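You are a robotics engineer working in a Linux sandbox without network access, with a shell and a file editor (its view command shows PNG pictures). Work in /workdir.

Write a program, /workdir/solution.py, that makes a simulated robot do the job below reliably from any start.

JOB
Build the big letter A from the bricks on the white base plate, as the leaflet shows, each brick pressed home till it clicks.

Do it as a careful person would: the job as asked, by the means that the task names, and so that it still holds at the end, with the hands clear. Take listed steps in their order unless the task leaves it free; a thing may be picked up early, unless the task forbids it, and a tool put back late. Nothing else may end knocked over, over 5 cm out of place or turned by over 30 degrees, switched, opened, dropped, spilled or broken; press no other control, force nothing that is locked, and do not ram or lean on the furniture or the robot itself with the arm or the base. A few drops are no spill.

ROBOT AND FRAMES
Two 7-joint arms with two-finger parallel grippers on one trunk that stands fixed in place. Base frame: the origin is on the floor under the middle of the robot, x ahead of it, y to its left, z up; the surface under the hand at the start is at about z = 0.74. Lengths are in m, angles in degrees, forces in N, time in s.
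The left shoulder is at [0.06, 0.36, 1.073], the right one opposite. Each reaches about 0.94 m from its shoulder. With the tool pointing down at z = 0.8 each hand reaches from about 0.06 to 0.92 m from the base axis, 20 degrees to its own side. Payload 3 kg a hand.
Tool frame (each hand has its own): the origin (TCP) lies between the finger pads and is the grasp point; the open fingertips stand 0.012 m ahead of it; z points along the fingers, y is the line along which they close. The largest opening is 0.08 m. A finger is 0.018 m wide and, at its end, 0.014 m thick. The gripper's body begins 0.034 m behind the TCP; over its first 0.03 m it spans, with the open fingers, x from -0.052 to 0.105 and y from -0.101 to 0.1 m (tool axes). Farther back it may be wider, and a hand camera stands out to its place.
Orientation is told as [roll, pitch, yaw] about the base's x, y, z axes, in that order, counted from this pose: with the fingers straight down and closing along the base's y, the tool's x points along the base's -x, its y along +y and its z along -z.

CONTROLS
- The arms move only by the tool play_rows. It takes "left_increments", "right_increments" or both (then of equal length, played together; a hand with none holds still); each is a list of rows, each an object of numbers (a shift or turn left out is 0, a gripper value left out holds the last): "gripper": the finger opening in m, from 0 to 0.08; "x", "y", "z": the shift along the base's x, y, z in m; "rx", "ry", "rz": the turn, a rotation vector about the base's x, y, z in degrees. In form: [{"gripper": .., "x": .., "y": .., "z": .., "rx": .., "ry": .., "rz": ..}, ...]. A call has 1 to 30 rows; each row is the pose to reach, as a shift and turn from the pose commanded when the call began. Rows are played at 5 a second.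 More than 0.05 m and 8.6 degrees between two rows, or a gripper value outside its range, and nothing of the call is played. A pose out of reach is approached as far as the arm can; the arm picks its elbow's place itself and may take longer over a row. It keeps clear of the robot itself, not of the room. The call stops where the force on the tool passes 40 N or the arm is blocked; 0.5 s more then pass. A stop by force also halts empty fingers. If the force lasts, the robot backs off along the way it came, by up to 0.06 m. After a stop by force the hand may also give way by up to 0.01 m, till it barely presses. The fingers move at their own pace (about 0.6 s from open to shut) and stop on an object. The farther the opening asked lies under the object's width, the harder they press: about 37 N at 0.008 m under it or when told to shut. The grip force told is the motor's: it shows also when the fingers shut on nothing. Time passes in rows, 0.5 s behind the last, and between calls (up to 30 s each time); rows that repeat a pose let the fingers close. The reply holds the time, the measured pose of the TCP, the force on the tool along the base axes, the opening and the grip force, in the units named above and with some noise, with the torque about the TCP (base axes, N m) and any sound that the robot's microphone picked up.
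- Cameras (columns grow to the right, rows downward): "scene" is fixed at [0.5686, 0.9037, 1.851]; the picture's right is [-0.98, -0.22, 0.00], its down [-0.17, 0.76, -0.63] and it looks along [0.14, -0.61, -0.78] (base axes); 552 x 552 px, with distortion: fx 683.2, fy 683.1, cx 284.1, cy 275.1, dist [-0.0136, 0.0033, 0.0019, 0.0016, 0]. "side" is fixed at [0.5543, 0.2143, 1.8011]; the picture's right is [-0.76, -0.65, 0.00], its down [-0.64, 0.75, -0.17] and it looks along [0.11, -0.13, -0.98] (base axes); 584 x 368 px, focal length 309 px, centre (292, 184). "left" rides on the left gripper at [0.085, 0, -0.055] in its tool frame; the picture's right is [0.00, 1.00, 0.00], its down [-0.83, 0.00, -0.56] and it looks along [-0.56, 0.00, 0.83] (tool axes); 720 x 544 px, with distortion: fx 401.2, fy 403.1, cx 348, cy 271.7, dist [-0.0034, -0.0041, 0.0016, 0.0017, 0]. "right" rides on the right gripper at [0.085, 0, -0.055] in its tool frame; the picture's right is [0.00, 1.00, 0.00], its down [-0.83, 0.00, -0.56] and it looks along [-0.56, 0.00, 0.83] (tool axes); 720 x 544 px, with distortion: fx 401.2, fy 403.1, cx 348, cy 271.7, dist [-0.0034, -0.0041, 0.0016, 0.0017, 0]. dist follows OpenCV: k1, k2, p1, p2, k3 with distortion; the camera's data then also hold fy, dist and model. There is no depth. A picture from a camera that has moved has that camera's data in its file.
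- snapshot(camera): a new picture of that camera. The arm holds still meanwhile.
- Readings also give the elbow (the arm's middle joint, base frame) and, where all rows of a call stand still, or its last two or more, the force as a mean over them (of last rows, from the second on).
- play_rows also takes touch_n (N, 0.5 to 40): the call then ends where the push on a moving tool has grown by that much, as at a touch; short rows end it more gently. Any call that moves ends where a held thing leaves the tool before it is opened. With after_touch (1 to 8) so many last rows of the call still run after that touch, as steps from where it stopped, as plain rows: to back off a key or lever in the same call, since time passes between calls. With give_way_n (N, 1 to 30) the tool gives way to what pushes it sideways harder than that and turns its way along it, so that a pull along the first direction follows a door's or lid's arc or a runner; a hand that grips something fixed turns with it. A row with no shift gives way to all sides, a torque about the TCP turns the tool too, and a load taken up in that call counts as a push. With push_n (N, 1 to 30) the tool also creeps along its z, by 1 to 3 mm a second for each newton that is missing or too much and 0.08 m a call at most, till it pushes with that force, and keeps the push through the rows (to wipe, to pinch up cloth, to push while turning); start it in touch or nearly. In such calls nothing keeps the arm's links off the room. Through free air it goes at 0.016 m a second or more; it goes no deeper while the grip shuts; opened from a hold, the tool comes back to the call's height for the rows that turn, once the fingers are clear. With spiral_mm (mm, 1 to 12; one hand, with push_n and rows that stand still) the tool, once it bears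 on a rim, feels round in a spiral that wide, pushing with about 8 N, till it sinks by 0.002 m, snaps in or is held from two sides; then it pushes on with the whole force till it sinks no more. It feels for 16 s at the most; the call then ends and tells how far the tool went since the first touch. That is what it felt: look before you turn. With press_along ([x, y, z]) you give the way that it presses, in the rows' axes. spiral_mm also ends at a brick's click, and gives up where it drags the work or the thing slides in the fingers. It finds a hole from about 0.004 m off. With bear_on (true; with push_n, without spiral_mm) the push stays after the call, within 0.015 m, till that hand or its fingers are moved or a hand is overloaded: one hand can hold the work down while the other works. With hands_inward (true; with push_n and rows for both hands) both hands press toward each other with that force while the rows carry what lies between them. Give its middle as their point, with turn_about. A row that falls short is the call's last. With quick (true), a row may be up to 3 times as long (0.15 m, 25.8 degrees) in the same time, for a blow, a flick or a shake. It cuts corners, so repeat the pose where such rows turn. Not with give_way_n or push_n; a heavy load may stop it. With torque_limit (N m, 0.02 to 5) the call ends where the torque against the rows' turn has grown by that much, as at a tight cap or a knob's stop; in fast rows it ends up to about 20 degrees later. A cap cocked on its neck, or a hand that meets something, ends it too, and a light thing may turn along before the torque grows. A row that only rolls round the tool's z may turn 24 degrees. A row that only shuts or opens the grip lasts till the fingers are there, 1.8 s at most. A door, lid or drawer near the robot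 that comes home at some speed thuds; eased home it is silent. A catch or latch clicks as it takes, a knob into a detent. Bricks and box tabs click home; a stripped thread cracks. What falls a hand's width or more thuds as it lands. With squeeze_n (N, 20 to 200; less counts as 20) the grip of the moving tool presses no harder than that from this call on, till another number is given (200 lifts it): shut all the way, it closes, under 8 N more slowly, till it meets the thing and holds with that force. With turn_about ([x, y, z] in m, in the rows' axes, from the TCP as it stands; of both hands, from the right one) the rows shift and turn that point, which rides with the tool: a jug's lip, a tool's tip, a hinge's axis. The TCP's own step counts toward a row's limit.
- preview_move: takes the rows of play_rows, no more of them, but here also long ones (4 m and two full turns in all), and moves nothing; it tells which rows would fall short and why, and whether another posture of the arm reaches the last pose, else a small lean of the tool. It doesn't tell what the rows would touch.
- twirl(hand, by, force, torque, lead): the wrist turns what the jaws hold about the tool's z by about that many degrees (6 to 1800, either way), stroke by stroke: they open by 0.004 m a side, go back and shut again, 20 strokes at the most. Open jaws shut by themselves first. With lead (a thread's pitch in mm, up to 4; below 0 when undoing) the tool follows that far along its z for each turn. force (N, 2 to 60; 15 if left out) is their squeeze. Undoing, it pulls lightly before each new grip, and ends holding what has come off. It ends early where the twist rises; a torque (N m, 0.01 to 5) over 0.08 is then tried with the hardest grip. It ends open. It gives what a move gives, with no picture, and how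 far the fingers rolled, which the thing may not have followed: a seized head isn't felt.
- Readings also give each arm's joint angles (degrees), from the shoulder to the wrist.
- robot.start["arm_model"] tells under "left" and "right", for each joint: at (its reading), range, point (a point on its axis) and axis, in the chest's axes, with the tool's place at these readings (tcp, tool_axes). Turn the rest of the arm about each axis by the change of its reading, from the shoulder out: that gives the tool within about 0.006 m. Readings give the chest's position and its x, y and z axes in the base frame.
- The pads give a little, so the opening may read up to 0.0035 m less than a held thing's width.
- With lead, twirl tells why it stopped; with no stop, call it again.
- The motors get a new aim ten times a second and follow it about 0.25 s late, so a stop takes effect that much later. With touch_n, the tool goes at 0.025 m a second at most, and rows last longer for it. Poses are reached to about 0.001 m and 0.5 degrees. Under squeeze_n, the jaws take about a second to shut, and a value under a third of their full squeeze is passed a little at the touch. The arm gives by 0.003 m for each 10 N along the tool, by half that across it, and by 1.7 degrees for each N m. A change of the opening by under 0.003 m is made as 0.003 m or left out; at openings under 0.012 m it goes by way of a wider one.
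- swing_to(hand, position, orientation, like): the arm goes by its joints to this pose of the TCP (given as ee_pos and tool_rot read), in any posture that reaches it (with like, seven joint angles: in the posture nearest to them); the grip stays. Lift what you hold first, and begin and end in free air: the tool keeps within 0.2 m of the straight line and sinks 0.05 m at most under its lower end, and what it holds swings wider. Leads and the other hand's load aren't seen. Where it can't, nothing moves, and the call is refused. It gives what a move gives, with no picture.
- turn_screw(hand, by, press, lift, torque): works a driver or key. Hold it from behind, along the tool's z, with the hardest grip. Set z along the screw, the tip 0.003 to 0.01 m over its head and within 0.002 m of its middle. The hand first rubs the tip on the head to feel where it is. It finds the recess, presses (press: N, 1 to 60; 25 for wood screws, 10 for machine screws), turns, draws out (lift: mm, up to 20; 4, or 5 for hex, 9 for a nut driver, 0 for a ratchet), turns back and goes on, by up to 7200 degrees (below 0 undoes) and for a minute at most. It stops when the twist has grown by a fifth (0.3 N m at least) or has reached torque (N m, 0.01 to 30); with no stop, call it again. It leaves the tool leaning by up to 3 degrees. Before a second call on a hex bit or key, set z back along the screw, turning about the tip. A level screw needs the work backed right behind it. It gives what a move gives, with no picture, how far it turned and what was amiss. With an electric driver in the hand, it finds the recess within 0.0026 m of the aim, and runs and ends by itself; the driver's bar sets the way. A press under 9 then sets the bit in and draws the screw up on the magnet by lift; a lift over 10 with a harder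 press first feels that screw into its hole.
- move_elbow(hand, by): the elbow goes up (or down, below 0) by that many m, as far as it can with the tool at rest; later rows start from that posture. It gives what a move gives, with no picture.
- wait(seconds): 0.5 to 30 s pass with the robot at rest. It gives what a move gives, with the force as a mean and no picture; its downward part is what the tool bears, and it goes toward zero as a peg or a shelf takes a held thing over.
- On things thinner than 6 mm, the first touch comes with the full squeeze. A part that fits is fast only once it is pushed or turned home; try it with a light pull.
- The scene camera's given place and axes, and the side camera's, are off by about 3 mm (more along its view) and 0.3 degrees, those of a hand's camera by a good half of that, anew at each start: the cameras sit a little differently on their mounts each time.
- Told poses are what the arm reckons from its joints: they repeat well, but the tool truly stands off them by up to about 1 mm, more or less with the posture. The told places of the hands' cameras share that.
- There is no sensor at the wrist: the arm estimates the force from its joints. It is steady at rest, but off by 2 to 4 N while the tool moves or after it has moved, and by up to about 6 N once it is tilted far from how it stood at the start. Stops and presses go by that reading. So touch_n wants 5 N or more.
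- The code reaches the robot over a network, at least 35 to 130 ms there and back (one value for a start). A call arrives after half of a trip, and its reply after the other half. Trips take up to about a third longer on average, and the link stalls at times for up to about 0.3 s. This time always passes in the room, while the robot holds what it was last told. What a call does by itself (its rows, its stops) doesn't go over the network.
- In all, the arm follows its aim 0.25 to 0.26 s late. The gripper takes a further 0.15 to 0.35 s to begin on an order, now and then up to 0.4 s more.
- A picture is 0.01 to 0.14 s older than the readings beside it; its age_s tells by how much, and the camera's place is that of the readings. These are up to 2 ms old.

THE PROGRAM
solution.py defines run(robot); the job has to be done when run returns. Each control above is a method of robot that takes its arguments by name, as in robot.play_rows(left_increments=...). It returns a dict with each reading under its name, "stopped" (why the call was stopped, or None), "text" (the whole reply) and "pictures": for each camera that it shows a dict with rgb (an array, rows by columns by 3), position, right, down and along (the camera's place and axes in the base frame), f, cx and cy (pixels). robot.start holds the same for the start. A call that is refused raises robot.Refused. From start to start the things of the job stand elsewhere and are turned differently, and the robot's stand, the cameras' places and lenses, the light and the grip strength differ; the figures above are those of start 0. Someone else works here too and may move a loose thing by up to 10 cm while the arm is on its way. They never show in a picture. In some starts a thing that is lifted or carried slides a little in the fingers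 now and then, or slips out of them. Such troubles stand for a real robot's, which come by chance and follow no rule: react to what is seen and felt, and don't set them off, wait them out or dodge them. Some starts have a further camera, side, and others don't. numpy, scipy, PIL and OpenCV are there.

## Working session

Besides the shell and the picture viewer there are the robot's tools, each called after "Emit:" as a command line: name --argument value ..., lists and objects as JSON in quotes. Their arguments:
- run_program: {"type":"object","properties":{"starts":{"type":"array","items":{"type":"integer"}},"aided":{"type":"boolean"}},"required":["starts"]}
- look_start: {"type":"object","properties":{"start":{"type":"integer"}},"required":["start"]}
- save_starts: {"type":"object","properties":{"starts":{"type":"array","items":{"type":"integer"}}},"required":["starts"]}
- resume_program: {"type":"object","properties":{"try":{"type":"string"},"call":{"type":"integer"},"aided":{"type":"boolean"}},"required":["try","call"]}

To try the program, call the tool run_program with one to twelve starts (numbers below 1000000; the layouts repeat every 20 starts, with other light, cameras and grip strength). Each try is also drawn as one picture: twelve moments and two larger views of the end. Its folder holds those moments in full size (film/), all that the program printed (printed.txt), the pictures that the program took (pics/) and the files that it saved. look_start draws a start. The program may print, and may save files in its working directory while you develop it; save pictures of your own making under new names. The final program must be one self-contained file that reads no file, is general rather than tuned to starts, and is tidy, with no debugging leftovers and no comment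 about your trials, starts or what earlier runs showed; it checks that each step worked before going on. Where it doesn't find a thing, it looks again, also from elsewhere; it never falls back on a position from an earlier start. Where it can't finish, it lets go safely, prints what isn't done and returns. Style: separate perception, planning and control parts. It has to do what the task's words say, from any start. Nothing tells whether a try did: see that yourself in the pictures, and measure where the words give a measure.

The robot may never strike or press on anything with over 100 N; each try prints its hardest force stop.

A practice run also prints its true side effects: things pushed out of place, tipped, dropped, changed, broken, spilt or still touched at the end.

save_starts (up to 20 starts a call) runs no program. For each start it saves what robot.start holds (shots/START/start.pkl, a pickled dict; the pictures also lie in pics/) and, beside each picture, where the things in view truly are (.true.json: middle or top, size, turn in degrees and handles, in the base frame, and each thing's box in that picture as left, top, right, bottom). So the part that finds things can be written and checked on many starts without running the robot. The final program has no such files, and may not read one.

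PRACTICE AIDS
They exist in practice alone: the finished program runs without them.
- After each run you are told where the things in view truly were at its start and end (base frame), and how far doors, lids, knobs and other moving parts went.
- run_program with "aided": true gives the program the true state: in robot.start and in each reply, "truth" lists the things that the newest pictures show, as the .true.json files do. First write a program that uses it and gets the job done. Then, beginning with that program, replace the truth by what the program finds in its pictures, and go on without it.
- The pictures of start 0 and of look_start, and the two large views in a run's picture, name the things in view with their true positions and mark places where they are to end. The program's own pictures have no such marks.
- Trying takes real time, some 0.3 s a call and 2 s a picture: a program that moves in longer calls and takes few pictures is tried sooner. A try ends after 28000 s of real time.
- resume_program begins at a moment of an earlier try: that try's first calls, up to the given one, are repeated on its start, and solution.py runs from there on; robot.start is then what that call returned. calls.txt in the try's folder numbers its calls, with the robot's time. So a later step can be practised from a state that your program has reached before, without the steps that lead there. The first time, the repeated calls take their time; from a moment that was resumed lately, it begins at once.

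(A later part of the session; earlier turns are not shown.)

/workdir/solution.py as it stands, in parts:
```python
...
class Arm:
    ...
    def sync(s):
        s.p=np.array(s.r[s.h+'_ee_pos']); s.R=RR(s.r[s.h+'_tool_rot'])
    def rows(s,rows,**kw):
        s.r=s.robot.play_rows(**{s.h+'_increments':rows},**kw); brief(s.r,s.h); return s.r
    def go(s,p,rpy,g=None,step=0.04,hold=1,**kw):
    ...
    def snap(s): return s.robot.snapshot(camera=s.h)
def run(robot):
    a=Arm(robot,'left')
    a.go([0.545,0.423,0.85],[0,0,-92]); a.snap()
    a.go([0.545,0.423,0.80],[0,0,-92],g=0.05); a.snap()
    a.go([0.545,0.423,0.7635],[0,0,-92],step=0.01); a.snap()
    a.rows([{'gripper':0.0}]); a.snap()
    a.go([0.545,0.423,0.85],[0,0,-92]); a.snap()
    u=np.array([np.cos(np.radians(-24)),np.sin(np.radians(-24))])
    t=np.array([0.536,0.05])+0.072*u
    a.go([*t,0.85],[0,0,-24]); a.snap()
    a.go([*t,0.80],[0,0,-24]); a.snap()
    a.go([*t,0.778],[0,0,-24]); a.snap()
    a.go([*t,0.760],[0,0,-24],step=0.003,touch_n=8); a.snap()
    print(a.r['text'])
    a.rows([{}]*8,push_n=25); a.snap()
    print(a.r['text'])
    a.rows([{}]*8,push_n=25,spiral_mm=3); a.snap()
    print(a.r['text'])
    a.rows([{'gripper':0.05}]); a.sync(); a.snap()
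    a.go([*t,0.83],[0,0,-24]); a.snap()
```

View /workdir/dev/a.png

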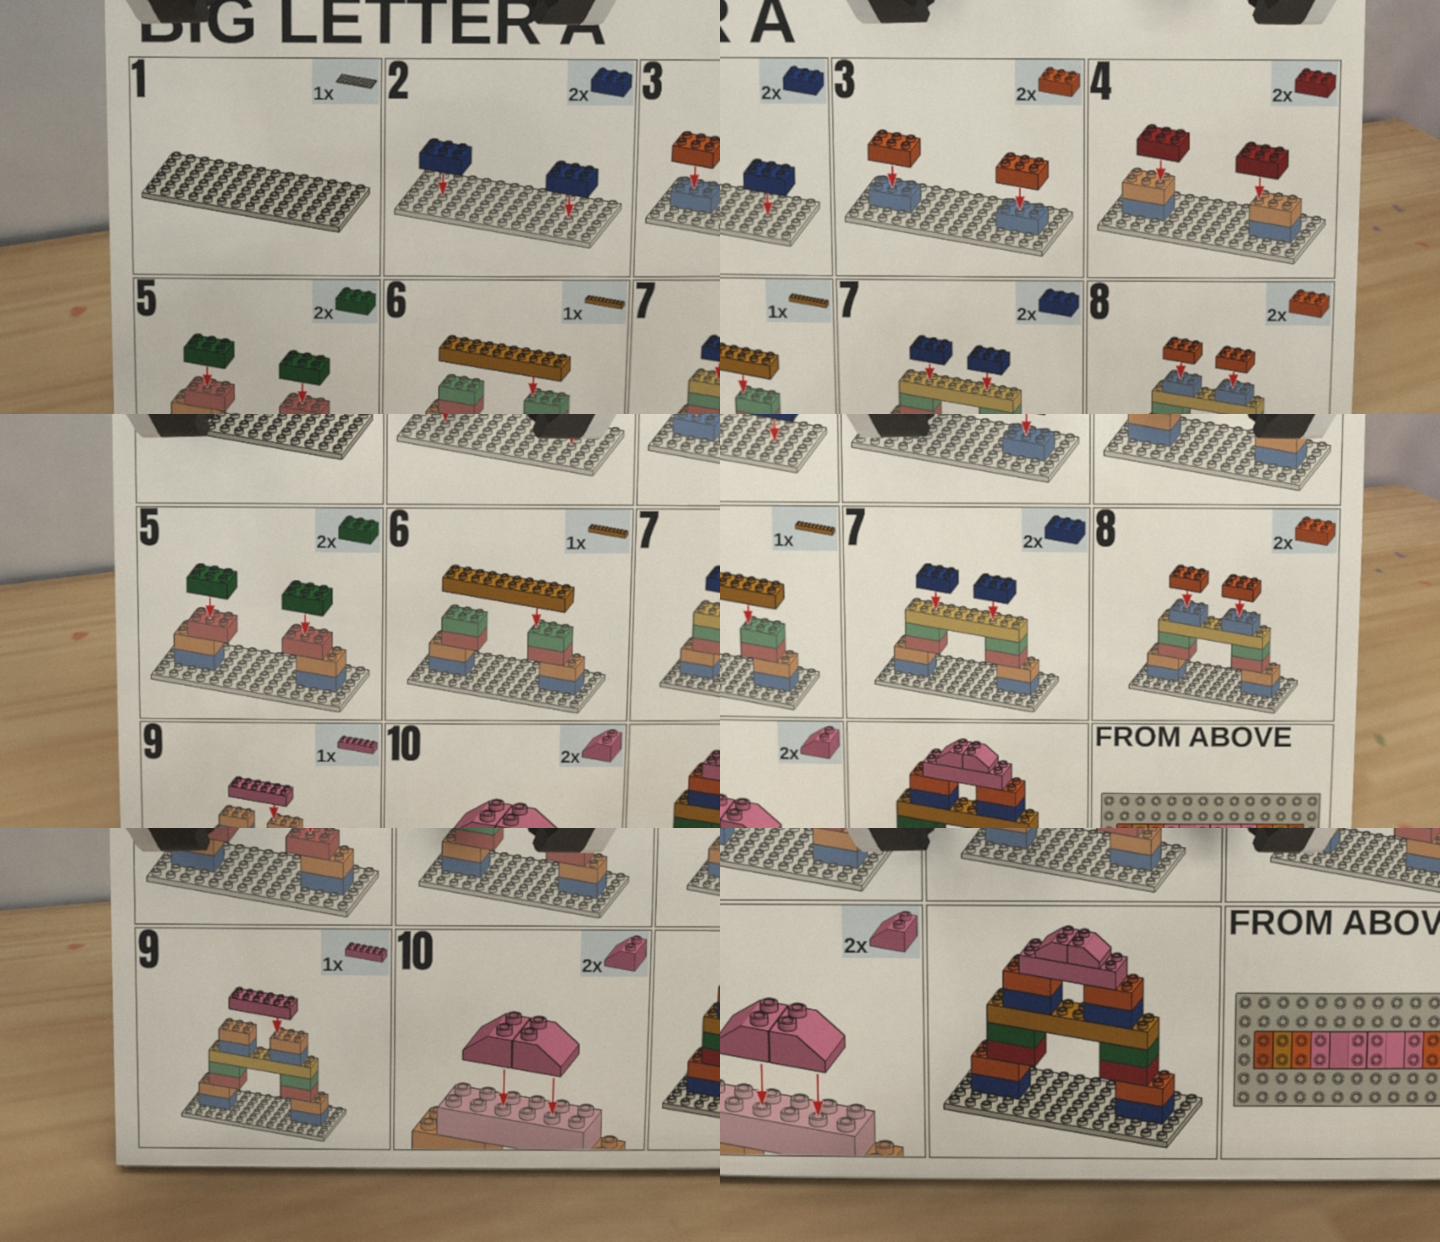

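```bash
cd /workdir; grep -E "^(go|   \{|heard)" runs/003_start10/printed.txt | sed -e "s/left_//g" -e "s/\"left joints allow.*\]//" | cut -c1-330; ls runs/003_start10/pics/*.png | wc -l; python3 - <<'E'
import cv2,numpy as np,glob
fs=sorted(glob.glob('runs/003_start10/pics/*_left.png'))[1:]
print(fs)
I=[cv2.imread(f) for f in fs]
cv2.imwrite('dev/a.png',np.vstack([np.hstack([I[0],I[1]]),np.hstack([I[3],I[5]]),np.hstack([I[7],I[12]])]))
E
```

```text
go [0.545 0.423 0.85 ] [0, 0, -92] None {}
   {'stopped': None, 't': 3.4, 'ee_pos': [0.5453, 0.4231, 0.8502], 'tool_rot': [0.0, 0.0, -92.2], 'wrist_force': [0.5, -0.4, 0.4], 'torque': [0.12, 0.2, 0.05], 'grip_width': 0.08, 'grasp_force': 0.2, 'joint angles': [-2.8, 13.4, -4.4, 139.6, 2.3, 27.1, -101.3], }
go [0.545 0.423 0.8  ] [0, 0, -92] 0.05 {}
   {'stopped': None, 't': 4.7, 'ee_pos': [0.5451, 0.4229, 0.8], 'tool_rot': [0.0, 0.0, -92.1], 'wrist_force': [0.4, -0.6, -0.4], 'torque': [0.15, 0.07, 0.11], 'grip_width': 0.0499, 'grasp_force': 0.1, 'joint angles': [-3.6, 21.1, -3.3, 138.6, 3.5, 20.4, -102.0], }
go [0.545  0.423  0.7635] [0, 0, -92] None {}
   {'stopped': None, 't': 6.5, 'ee_pos': [0.5449, 0.4229, 0.7634], 'tool_rot': [0.0, 0.0, -92.1], 'wrist_force': [1.9, -1.2, -1.1], 'torque': [0.17, 0.2, 0.14], 'grip_width': 0.0499, 'grasp_force': 0.2, 'joint angles': [-4.5, 27.0, -2.3, 137.2, 3.9, 15.9, -102.4], }
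   {'stopped': None, 't': 7.8, 'ee_pos': [0.5448, 0.4229, 0.7635], 'tool_rot': [0.0, 0.0, -92.1], 'wrist_force': [2.0, -1.3, -1.1], 'mean force': [2.01, -1.2, -1.03], 'torque': [0.17, 0.21, 0.13], 'grip_width': 0.0309, 'grasp_force': 31.6, 'joint angles': [-4.5, 27.0, -2.3, 137.2, 3.9, 15.9, -102.4], }
go [0.545 0.423 0.85 ] [0, 0, -92] None {}
   {'stopped': None, 't': 9.4, 'ee_pos': [0.5449, 0.4226, 0.8501], 'tool_rot': [0.0, 0.0, -92.1], 'wrist_force': [-0.1, -0.3, -0.9], 'torque': [-0.06, 0.24, 0.13], 'grip_width': 0.0309, 'grasp_force': 31.6, 'joint angles': [-3.9, 13.3, -3.3, 139.7, 1.8, 27.0, -100.8], }
go [0.60177527 0.02071496 0.85      ] [0, 0, -24] None {}
   {'stopped': None, 't': 12.7, 'ee_pos': [0.6016, 0.0209, 0.8496], 'tool_rot': [-0.2, -0.1, -24.2], 'wrist_force': [0.4, -1.2, -0.1], 'torque': [0.09, 0.26, 0.05], 'grip_width': 0.0309, 'grasp_force': 32.5, 'joint angles': [36.8, 32.5, -5.1, 107.2, 4.4, 40.4, 4.9], }
go [0.60177527 0.02071496 0.8       ] [0, 0, -24] None {}
   {'stopped': None, 't': 14.0, 'ee_pos': [0.6022, 0.0208, 0.8001], 'tool_rot': [-0.2, -0.1, -24.3], 'wrist_force': [1.4, 0.6, 1.3], 'torque': [-0.12, 0.23, 0.03], 'grip_width': 0.0309, 'grasp_force': 31.7, 'joint angles': [36.2, 38.2, -4.3, 106.1, 4.8, 35.7, 4.6], }
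go [0.60177527 0.02071496 0.778     ] [0, 0, -24] None {}
   {'stopped': None, 't': 15.2, 'ee_pos': [0.602, 0.0206, 0.7783], 'tool_rot': [-0.1, -0.1, -24.3], 'wrist_force': [1.7, -0.1, -2.0], 'torque': [0.04, 0.3, 0.09], 'grip_width': 0.0309, 'grasp_force': 32.3, 'joint angles': [37.6, 41.0, -5.6, 105.3, 6.9, 33.9, 3.3], }
go [0.60177527 0.02071496 0.76      ] [0, 0, -24] None {'touch_n': 8}
   {'stopped': "stopped in row 7 (left hand): the force on the tool changed by as much as was asked; the commanded pose now lies on the row's line, as far along as the tool got", 't': 17.3, 'ee_pos': [0.6024, 0.0202, 0.7677], 'tool_rot': [-0.1, -0.1, -24.3], 'wrist_force': [2.0, -0.2, -0.8], 'torque': [-0.08, 0.17, 0.15], 'grip_
   {'stopped': None, 't': 19.7, 'ee_pos': [0.6038, 0.0195, 0.7642], 'tool_rot': [-0.2, -0.6, -24.2], 'wrist_force': [-4.5, 3.9, 24.1], 'mean force': [-3.11, 3.3, 20.18], 'torque': [-0.06, 0.18, 0.06], 'grip_width': 0.0309, 'grasp_force': 32.2, 'joint angles': [37.2, 42.9, -5.3, 104.5, 6.9, 32.3, 3.3], , 'heard': 'click'}
heard: click
   {'stopped': None, 't': 36.6, 'ee_pos': [0.605, 0.0216, 0.764], 'tool_rot': [0.1, -0.2, -22.8], 'wrist_force': [-1.9, 0.4, 8.2], 'mean force': [0.8, 0.06, 7.69], 'torque': [-0.03, -0.09, 0.17], 'grip_width': 0.0309, 'grasp_force': 32.3, 'joint angles': [36.9, 43.1, -5.2, 104.2, 6.2, 32.8, 5.1], }
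   {'stopped': None, 't': 38.4, 'ee_pos': [0.6049, 0.0217, 0.7639], 'tool_rot': [0.1, -0.3, -23.0], 'wrist_force': [1.0, -0.7, -0.8], 'mean force': [0.97, -0.77, -0.69], 'torque': [0.08, 0.1, 0.12], 'grip_width': 0.0499, 'grasp_force': 0.1, 'joint angles': [36.9, 43.0, -5.1, 104.3, 6.2, 32.7, 5.0], }
go [0.60177527 0.02071496 0.83      ] [0, 0, -24] None {}
   {'stopped': None, 't': 39.8, 'ee_pos': [0.6018, 0.021, 0.8266], 'tool_rot': [-0.1, 0.4, -24.3], 'wrist_force': [1.5, -0.8, 0.2], 'torque': [-0.03, 0.2, 0.24], 'grip_width': 0.0499, 'grasp_force': 0.0, 'joint angles': [37.0, 35.3, -5.2, 106.4, 5.0, 38.9, 4.5], }
17
['runs/003_start10/pics/002_left.png', 'runs/003_start10/pics/004_left.png', 'runs/003_start10/pics/007_left.png', 'runs/003_start10/pics/009_left.png', 'runs/003_start10/pics/011_left.png', 'runs/003_start10/pics/014_left.png', 'runs/003_start10/pics/016_left.png', 'runs/003_start10/pics/018_left.png', 'runs/003_start10/pics/020_left.png', 'runs/003_start10/pics/023_left.png', 'runs/003_start10/pics/026_left.png', 'runs/003_start10/pics/028_left.png', 'runs/003_start10/pics/030_left.png']
```

View /workdir/dev/a.png

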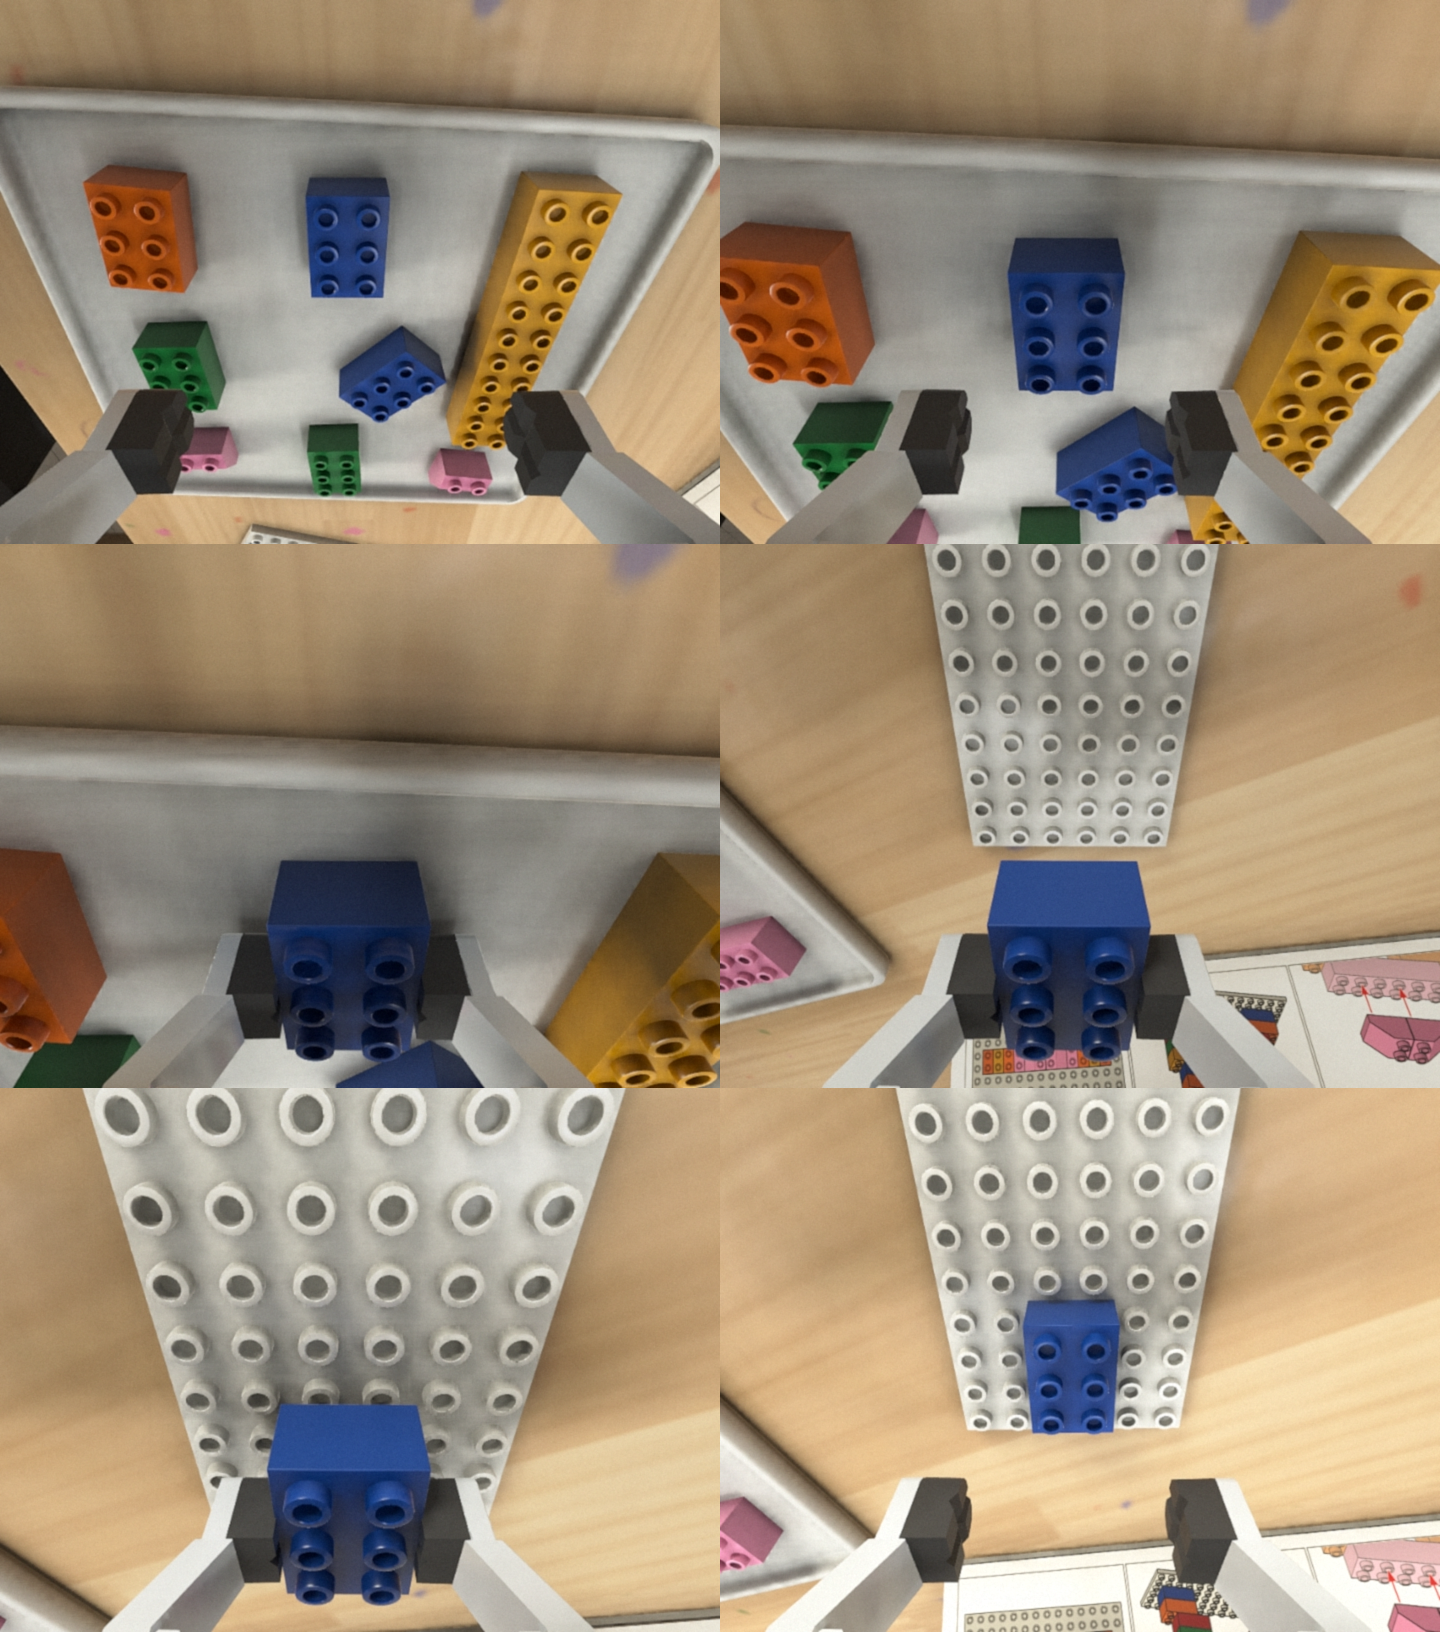

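```bash
cd /workdir; tail -10 runs/003_start10/calls.txt; python3 - <<'E'
s=open('solution.py').read()
open('dev/explib.py','w').write(s[:s.index('def run(robot)')])
s=s[:s.index('def run(robot)')]+'''def run(robot):
    a=Arm(robot,'left')
    a.rows([{'z':0.003},{'z':0.005},{'z':0.005},{'z':0.005}])
    a.sync()
    a.go(a.p+[-0.02,0.0,0],[0,0,-24],step=0.005)
    a.go(a.p+[-0.05,0.03,0],[0,0,-60],step=0.005)
    a.rows([{'gripper':0.05}]); a.sync()
    a.go(a.p+[0,0,0.1],[0,0,-60]); a.snap()
'''
open('solution.py','w').write(s)
E
```

```text
17 17.3 s play_rows
18 17.4 s snapshot
19 19.7 s play_rows
20 19.8 s snapshot
21 36.6 s play_rows
22 36.7 s snapshot
23 38.4 s play_rows
24 38.5 s snapshot
25 39.8 s play_rows
26 39.9 s snapshot
```

Emit:
resume_program --try "003_start10" --call 19 --aided true

```text
start 10: the program ran to its end; ended at 29 s after 6 calls; force stops 0; side effects: none; picture: runs/004_start10/film.png
truly, at the start (base frame, m): white base plate middle [0.536, 0.05, 0.745], turned 156.0 degrees; blue two-by-three brick middle [0.553, -0.242, 0.757], turned 1.0 degrees; blue two-by-three brick middle [0.46, -0.179, 0.757], turned -86.0 degrees; orange two-by-three brick middle [0.524, -0.357, 0.757], turned -23.0 degrees; orange two-by-three brick middle [0.461, 0.429, 0.757], turned -98.0 degrees; red two-by-three brick middle [0.455, -0.261, 0.757], turned -94.0 degrees; red two-by-three brick middle [0.544, -0.184, 0.757], turned -87.0 degrees; green two-by-three brick middle [0.531, 0.259, 0.757], turned -89.0 degrees; green two-by-three brick middle [0.454, 0.348, 0.757], turned -90.0 degrees; yellow two-by-ten brick middle [0.624, 0.366, 0.757], turned -95.0 degrees; blue two-by-three brick middle [0.565, 0.338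, 0.757], turned -136.0 degrees; blue two-by-three brick middle [0.545, 0.423, 0.757], turned -92.0 degrees; orange two-by-three brick middle [0.618, -0.352, 0.757], turned -99.0 degrees; orange two-by-three brick middle [0.451, -0.343, 0.757], turned -92.0 degrees; pink two-by-six brick middle [0.626, -0.222, 0.757], turned -96.0 degrees; pink two-by-two sloped brick middle [0.448, 0.266, 0.757], turned -89.0 degrees
truly, at the end (base frame, m): white base plate middle [0.495, 0.108, 0.745], turned 121.0 degrees; blue two-by-three brick middle [0.553, -0.242, 0.757], turned 1.0 degrees; blue two-by-three brick middle [0.46, -0.179, 0.757], turned -86.0 degrees; orange two-by-three brick middle [0.524, -0.357, 0.757], turned -23.0 degrees; orange two-by-three brick middle [0.474, 0.449, 0.757], turned -101.0 degrees; red two-by-three brick middle [0.455, -0.261, 0.757], turned -94.0 degrees; red two-by-three brick middle [0.544, -0.184, 0.757], turned -87.0 degrees; green two-by-three brick middle [0.537, 0.276, 0.757], turned -92.0 degrees; green two-by-three brick middle [0.464, 0.367, 0.757], turned -92.0 degrees; yellow two-by-ten brick middle [0.634, 0.378, 0.757], turned -98.0 degrees; blue two-by-three brick middle [0.574, 0.353, 0.757], turned -139.0 degrees; blue two-by-three brick middle [0.532, 0.046, 0.758], turned -59.0 degrees; orange two-by-three brick middle [0.618, -0.352, 0.757], turned -99.0 degrees; orange two-by-three brick middle [0.451, -0.343, 0.757], turned -92.0 degrees; pink two-by-six brick middle [0.626, -0.222, 0.757], turned -96.0 degrees; pink two-by-two sloped brick middle [0.453, 0.286, 0.757], turned -92.0 degrees
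   {'stopped': None, 't': 21.1, 'left_ee_pos': [0.6039, 0.0196, 0.7646], 'left_tool_rot': [-0.2, -0.6, -24.3], 'left_wrist_force': [-0.2, 1.2, 13.3], 'left_mean force': [-0.17, 1.17, 13.78], 'left_torque': [-0.17, 0.42, -0.06], 'left_grip_width': 0.0309, 'left_grasp_force': 31.8, 'left_joint angles': [37.2, 42.9, -5.3, 104.5, 6.9, 32.2, 3.3], "left joints allow a turn about the tool's z of": [250.0, -140.0]}
go [0.5839 0.0196 0.7646] [0, 0, -24] None {}
   {'stopped': None, 't': 22.9, 'left_ee_pos': [0.5853, 0.0196, 0.7642], 'left_tool_rot': [0.2, 0.0, -23.6], 'left_wrist_force': [4.3, 0.3, 13.0], 'left_torque': [-0.03, 0.29, 0.1], 'left_grip_width': 0.0309, 'left_grasp_force': 32.0, 'left_joint angles': [38.6, 41.2, -5.6, 107.8, 6.7, 31.3, 5.1], "left joints allow a turn about the tool's z of": [250.0, -140.0]}
go [0.5339 0.0496 0.7646] [0, 0, -60] None {}
   {'stopped': None, 't': 26.1, 'left_ee_pos': [0.5352, 0.0486, 0.7638], 'left_tool_rot': [0.4, -0.2, -59.0], 'left_wrist_force': [2.7, -2.3, 15.3], 'left_torque': [0.16, 0.4, 0.37], 'left_grip_width': 0.031, 'left_grasp_force': 31.6, 'left_joint angles': [31.6, 34.5, 1.5, 121.4, -2.7, 23.9, -23.8], "left joints allow a turn about the tool's z of": [220.0, -180.0]}
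   {'stopped': None, 't': 27.8, 'left_ee_pos': [0.5349, 0.0486, 0.7636], 'left_tool_rot': [0.3, -0.2, -59.0], 'left_wrist_force': [1.0, -0.5, -0.1], 'left_mean force': [0.69, -0.61, 0.09], 'left_torque': [0.08, 0.13, 0.01], 'left_grip_width': 0.0499, 'left_grasp_force': 0.0, 'left_joint angles': [31.6, 34.5, 1.5, 121.4, -2.7, 23.9, -23.7], "left joints allow a turn about the tool's z of": [220.0, -180.0]}
go [0.5349 0.0486 0.8636] [0, 0, -60] None {}
   {'stopped': None, 't': 29.3, 'left_ee_pos': [0.5314, 0.051, 0.8562], 'left_tool_rot': [-0.1, 0.8, -60.7], 'left_wrist_force': [1.4, 0.7, -0.2], 'left_torque': [-0.03, 0.35, 0.08], 'left_grip_width': 0.0499, 'left_grasp_force': 0.1, 'left_joint angles': [30.3, 21.9, 3.0, 123.9, -2.4, 35.0, -25.7], "left joints allow a turn about the tool's z of": [220.0, -180.0]}
```

```bash
cd /workdir; python3 - <<'E'
import cv2,numpy as np,glob
d='runs/003_start10/pics/'
def C(n,x0,y0,w,h,f): return cv2.resize(cv2.imread(d+f'{n:03d}_left.png')[y0:y0+h,x0:x0+w],None,fx=f,fy=f,interpolation=cv2.INTER_CUBIC)
a=C(18,230,280,240,260,3); b=C(18,200,60,240,260,3); c=C(2,400,410,120,100,6); e=C(14,0,350,120,100,6)
cv2.imwrite('dev/a.png',np.vstack([np.hstack([a,b]),np.hstack([c,e])]))
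E
```

```text
(no output)
```

View /workdir/dev/a.png

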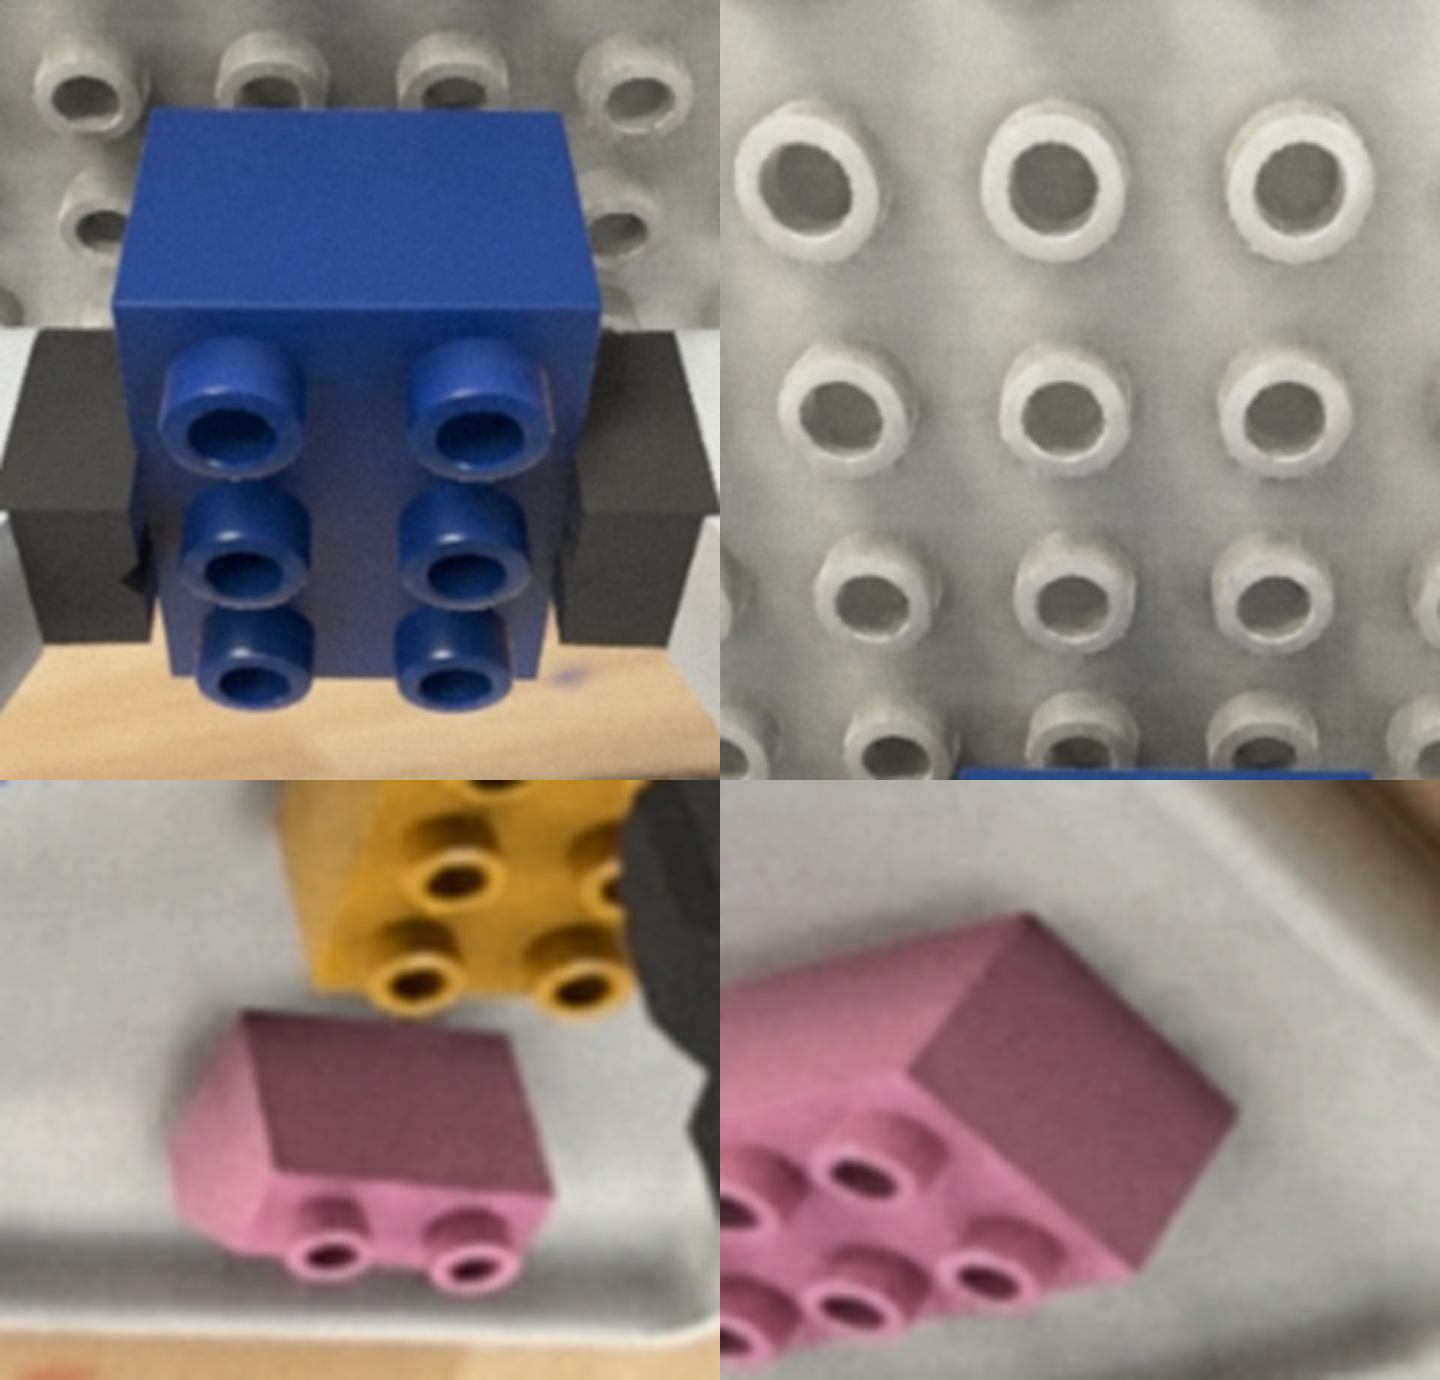

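```bash
cd /workdir; cat > dev/aided1.py <<'E'
import numpy as np, pickle, time
from scipy.spatial.transform import Rotation as Rot
R0=np.diag([-1.,1,-1])
def RR(rpy): return Rot.from_euler('xyz',rpy,degrees=True).as_matrix()@R0
def wrap(a): return (a+180)%360-180
LOG=[]
class Arm:
    def __init__(s,robot,h):
        s.robot=robot;s.h=h;s.r=robot.start; s.sync(); s.home=s.p.copy()
    def sync(s):
        s.p=np.array(s.r[s.h+'_ee_pos']); s.rpy=np.array(s.r[s.h+'_tool_rot'],float); 
    def rows(s,rows,say=False,**kw):
        s.r=r=s.robot.play_rows(**{s.h+'_increments':rows},**kw); s.sync(); h=s.h
        if say or r['stopped'] or 'heard' in r: print('   ',r['t'],r[h+'_ee_pos'],r[h+'_tool_rot'],r[h+'_wrist_force'],r[h+'_torque'],r[h+'_grip_width'],r.get('heard'),(r['stopped'] or '')[:120])
        return r
    def go(s,p,rpy,g=None,step=0.045,hold=0,**kw):
        p=np.array(p,float); rpy=np.array(rpy,float)
        r0=s.rpy.copy(); r0[2]=s.yaw+wrap(r0[2]-s.yaw) if hasattr(s,'yaw') else r0[2]
        d=p-s.p; w=rpy-r0; R=RR(r0)
        n=int(max(1,np.ceil(np.linalg.norm(d)/step),np.ceil(np.linalg.norm(w)/8)))
        if n>28:
            s.go(s.p+d/2,r0+w/2,g,step); return s.go(p,rpy,g,step,hold,**kw)
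        rows=[]
        for i in range(n+hold):
            f=min(1,(i+1)/n)
            rows.append(dict(zip(('x','y','z','rx','ry','rz'),map(float,np.r_[d*f,Rot.from_matrix(RR(r0+w*f)@R.T).as_rotvec(degrees=True)]))))
        if g is not None:
            for r in rows: r['gripper']=g
        s.yaw=rpy[2]
        return s.rows(rows,**kw)
    def snap(s,tag,cam=None):
        r=s.robot.snapshot(camera=cam or s.h); p=dict(r['pictures'][cam or s.h]); 
        LOG.append(dict(tag=tag,hand=s.h,pic=p,truth=r.get('truth'),p=s.p,rpy=s.rpy,w=s.r[s.h+'_grip_width']))
        return r['truth']
PLAN=[('blue two-by-three',0,-72),('blue two-by-three',0,72),('orange',1,-72),('orange',1,72),('red',2,-56),('red',2,56),('green',3,-56),('green',3,56),('yellow',4,0),('blue',5,-40),('blue',5,40),('orange',6,-40),('orange',6,40),('pink two-by-six',7,0),('pink two-by-two',8,-16),('pink two-by-two',8,16)]
def things(t):
    if isinstance(t,dict): return t.get('things') or sum([things(v) for v in t.values()],[])
    return t
def run(robot):
    t0=time.time()
    try: job(robot)
    finally:
        pickle.dump(LOG,open('log.pkl','wb')); print('real',time.time()-t0)
def job(robot):
    A={h:Arm(robot,h) for h in('left','right')}
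    print(str(robot.start['truth'])[:300])
    T0=things(robot.start['truth'])
    plate=[t for t in T0 if 'plate' in t['name']][0]
    for h,sg in(('left',1),('right',-1)):
        A[h].go([0.45,0.3*sg+plate['centre'][1],1.03],[0,20,0]); A[h].snap('survey')
    known={}
    for name,lev,u in PLAN:
        pc=np.array(plate['centre'])
        T=things(A['left'].snap('scene','scene')) if lev==8 and u>0 else T0
        c=[t for t in T if t['name'].startswith(name) and t['centre'][2]<0.76 and np.linalg.norm(np.array(t['centre'])-pc)>0.13 and not t.get('used')]
        if not c and lev==8:
            A['left'].go([0.45,0.3+pc[1],0.95],[0,0,0]); T=things(A['left'].snap('survey'))
            c=[t for t in T if t['name'].startswith(name) and t['centre'][2]<0.76]
        b=max(c,key=lambda t:abs(wrap(2*(t['yaw']+90)))); b['used']=1
        h='left' if b['centre'][1]>pc[1] else 'right'; a=A[h]; o=A['left' if h=='right' else 'right']; sg=1 if h=='left' else -1
        print(name,lev,u,h,b['centre'],b['yaw'])
        o.go([0.45,-0.35*sg+pc[1],1.0],[0,0,o.yaw])
        yw=lambda y:(y+150)%180-150 if h=='left' else (y+30)%180-30
        y=yw(b['yaw']); a.go([*b['centre'][:2],max(0.85,a.p[2]-0.1)],[0,0,y],g=0.08); a.go([*b['centre'][:2],0.83],[0,0,y])
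        T=things(a.snap('look '+name)); b2=min([t for t in T if t['name']==b['name']],key=lambda t:np.linalg.norm(np.array(t['centre'])-b['centre']))
        if np.linalg.norm(np.array(b2['centre'])-b['centre'])>0.003: print('MOVED',b2); b=b2; y=yw(b['yaw'])
        a.go([*b['centre'][:2],0.795],[0,0,y],g=0.04)
        a.go([*b['centre'][:2],0.7635],[0,0,y],step=0.01,touch_n=10)
        a.rows([{'gripper':0.0}],say=True)
        zb=0.7464+lev*0.0192+0.0185
        a.go([*b['centre'][:2],zb+0.04],[0,0,y])
        def tgt():
            py=(plate['yaw']+90)%180-90
            return np.array(plate['centre'][:2])+u/1000*np.array([np.cos(np.radians(py)),np.sin(np.radians(py))]),py
        t,py=tgt()
        if lev==8: py=py+ (0 if np.cos(np.radians(b['yaw']-y))*u>0 else -180)
        a.go([*t,zb+0.04],[0,0,py]); T=things(a.snap('above '+name))
        p2=[t for t in T if 'plate' in t['name']]
        if p2:
            if np.linalg.norm(np.array(p2[0]['centre'])-plate['centre'])>0.003: print('PLATE MOVED',p2[0])
            plate=p2[0]
        held=min([t for t in T if t['name']==b['name']],key=lambda t:np.linalg.norm(np.array(t['centre'])-a.p))
        print('   held',np.round(np.array(held['centre'])-a.p,4),held['yaw'],held['tilt'],a.rpy,a.r[h+'_grip_width'])
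        if a.r[h+'_grip_width']<0.02: print('LOST'); return
        t,p_=tgt(); py=py+wrap(2*(p_-py))/2
        t=t-(np.array(held['centre'])-a.p)[:2]
        a.go([*t,zb+0.010],[0,0,py],step=0.02); a.go([*t,zb+0.008],[0,0,py],say=True)
        a.snap('near '+name)
        a.go([*t,zb-0.005],[0,0,py],step=0.002,touch_n=6,say=True)
        r=a.rows([{}]*6,push_n=25,say=True)
        if 'heard' not in r:
            r=a.rows([{}]*6,push_n=30,say=True)
        if 'heard' not in r:
            r=a.rows([{}]*2,push_n=30,spiral_mm=2,say=True)
        a.rows([{'z':0.005},{'z':0.008}],say=True)
        a.rows([{'gripper':0.05}],say=True)
        a.go([*t,zb+0.05],[0,0,py],say=True)
        T=things(a.snap('after '+name))
        print('   end',[(t['name'][:14],t['centre'],t['yaw'],t['tilt']) for t in T if t['name']==b['name'] and np.linalg.norm(np.array(t['centre'][:2])-a.p[:2])<0.02 or 'plate' in t['name']])
        p2=[t for t in T if 'plate' in t['name']]
        if p2: plate=p2[0]
    a.go([0.45,0.35*sg+pc[1],1.0],[0,0,0])
E
cp dev/aided1.py solution.py
```

```text
(no output)
```

Emit:
run_program --starts '[15]' --aided true

```text
start 15: the program ran to its end; ended at 247 s after 172 calls; force stops 0; side effects: none; picture: runs/005_start15/film.png
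truly, at the start (base frame, m): white base plate middle [0.569, -0.073, 0.745], turned 177.0 degrees; blue two-by-three brick middle [0.58, -0.332, 0.757], turned -70.0 degrees; blue two-by-three brick middle [0.485, -0.23, 0.757], turned -91.0 degrees; orange two-by-three brick middle [0.524, -0.407, 0.757], turned -175.0 degrees; orange two-by-three brick middle [0.44, 0.369, 0.757], turned -96.0 degrees; red two-by-three brick middle [0.474, -0.312, 0.757], turned -99.0 degrees; red two-by-three brick middle [0.568, -0.242, 0.757], turned -91.0 degrees; green two-by-three brick middle [0.518, 0.202, 0.757], turned -87.0 degrees; green two-by-three brick middle [0.437, 0.287, 0.757], turned -87.0 degrees; yellow two-by-ten brick middle [0.606, 0.312, 0.757], turned -93.0 degrees; blue two-by-three brick middle [0.521, 0.283, 0.757], turned -92.0 degrees; blue two-by-three brick middle [0.524, 0.365, 0.757], turned -90.0 degrees; orange two-by-three brick middle [0.63, -0.415, 0.757], turned -104.0 degrees; orange two-by-three brick middle [0.463, -0.393, 0.757], turned -97.0 degrees; pink two-by-six brick middle [0.647, -0.286, 0.757], turned -101.0 degrees; pink two-by-two sloped brick middle [0.434, 0.205, 0.757], turned -87.0 degrees
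truly, at the end (base frame, m): white base plate middle [0.574, -0.071, 0.745], turned 177.0 degrees; blue two-by-three brick middle [0.502, -0.068, 0.758], turned 177.0 degrees; blue two-by-three brick middle [0.485, -0.23, 0.757], turned -91.0 degrees; orange two-by-three brick middle [0.502, -0.068, 0.777], turned 177.0 degrees; orange two-by-three brick middle [0.44, 0.369, 0.757], turned -96.0 degrees; red two-by-three brick middle [0.539, -0.103, 0.774], turned -118.0 degrees; red two-by-three brick middle [0.63, -0.074, 0.796], turned 177.0 degrees; green two-by-three brick middle [0.517, -0.068, 0.801], turned -1.0 degrees; green two-by-three brick middle [0.63, -0.074, 0.816], turned -3.0 degrees; yellow two-by-ten brick middle [0.558, 0.316, 0.757], turned -92.0 degrees; blue two-by-three brick middle [0.646, -0.075, 0.758], turned -3.0 degrees; blue two-by-three brick middle [0.524, 0.365, 0.757], turned -90.0 degrees; orange two-by-three brick middle [0.646, -0.075, 0.777], turned 177.0 degrees; orange two-by-three brick middle [0.463, -0.393, 0.757], turned -97.0 degrees; pink two-by-six brick middle [0.647, -0.286, 0.757], turned -101.0 degrees; pink two-by-two sloped brick middle [0.434, 0.205, 0.757], turned -87.0 degrees
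1.0 0 [ 0.3  0.1 -1. ] 0.0307
    188.0 [0.5126, -0.068, 0.8302] [-0.1, 0.5, -1.1] [-1.0, -0.8, 1.0] [-0.02, -0.05, 0.08] 0.0307 None 
    190.0 [0.5116, -0.068, 0.817] [-0.1, -0.2, -1.1] [0.1, 0.2, 0.7] [-0.16, 0.22, 0.06] 0.0307 None 
    191.7 [0.5128, -0.0686, 0.8143] [-1.0, -1.2, -1.1] [-4.8, 4.1, 22.6] [-0.44, -0.3, 0.1] 0.0307 None 
    193.5 [0.5132, -0.0691, 0.8108] [-1.1, -1.2, -1.0] [-8.1, 5.2, 27.0] [-0.38, -0.32, 0.07] 0.031 None 
    210.2 [0.5122, -0.0687, 0.8084] [-0.3, 0.0, -2.1] [-4.0, -1.1, 8.8] [-0.01, 0.11, 0.16] 0.031 None 
    211.2 [0.5124, -0.0666, 0.8126] [0.0, -0.3, -1.6] [-0.7, -0.3, -0.3] [-0.16, 0.13, 0.06] 0.031 None 
    212.3 [0.5124, -0.0666, 0.8126] [0.0, -0.3, -1.6] [-0.7, -0.3, -0.2] [-0.15, 0.1, 0.04] 0.0499 None 
    213.2 [0.5114, -0.0682, 0.8721] [0.0, 0.3, -1.1] [-0.2, -0.1, -0.9] [-0.07, 0.06, 0.1] 0.0499 None 
   end [('white base pla', [0.574, -0.071, 0.745], 177.0, 0), ('green two-by-t', [0.517, -0.068, 0.801], -1.0, 0)]
green 3 56 left [0.437, 0.287, 0.757] -87.0
    221.8 [0.437, 0.2869, 0.7631] [-0.1, 0.3, -87.2] [0.6, 0.9, 0.9] [-0.26, 0.18, 0.18] 0.0307 None 
   held [ 0.0006 -0.0003 -0.0095] -3.0 0 [ 0.1 -0.1 -2.9] 0.0307
    227.5 [0.6291, -0.0731, 0.831] [0.1, -0.1, -3.1] [-0.4, 0.1, 1.1] [-0.12, 0.02, 0.14] 0.0307 None 
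    228.9 [0.6299, -0.0729, 0.8289] [-0.2, 0.2, -3.0] [-0.3, 0.6, 0.8] [-0.13, 0.02, -0.02] 0.0307 None stopped in row 4 (left hand): the force on the tool changed by as much as was asked; the commanded pose now lies on the 
    230.7 [0.6307, -0.0744, 0.8256] [-0.1, 0.0, -3.0] [-3.0, 3.4, 22.6] [-0.35, -0.06, -0.01] 0.0307 click 
    231.6 [0.6304, -0.0743, 0.8255] [-0.2, -0.1, -3.0] [2.1, 0.5, 8.5] [-0.45, 0.03, 0.03] 0.0307 None 
    233.2 [0.6301, -0.074, 0.8253] [-0.2, -0.1, -3.0] [-0.2, 0.7, 0.7] [-0.24, -0.05, 0.1] 0.0496 None 
    234.1 [0.6279, -0.0731, 0.8669] [0.2, 0.3, -3.0] [-0.8, -1.3, 0.5] [-0.11, 0.06, 0.06] 0.0496 None 
   end [('white base pla', [0.574, -0.071, 0.745], 177.0, 0), ('green two-by-t', [0.63, -0.074, 0.816], -3.0, 0)]
yellow 4 0 left [0.606, 0.312, 0.757] -93.0
    242.9 [0.606, 0.3121, 0.7631] [0.1, 0.0, -93.2] [-0.8, 0.4, 0.5] [-0.26, -0.05, 0.12] 0.0307 None 
    244.3 [0.6055, 0.312, 0.8819] [-0.2, -0.1, -93.3] [-0.4, -0.1, -0.5] [-0.15, 0.04, 0.17] 0.0 thud stopped in row 3 (left hand): the held thing left the tool; the commanded pose is now the measured one
   held [-0.0162  0.3868 -0.1246] -92.0 180 [ 0.3 -0.1 -2.7] 0.0
LOST
real 214.12552499771118
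```

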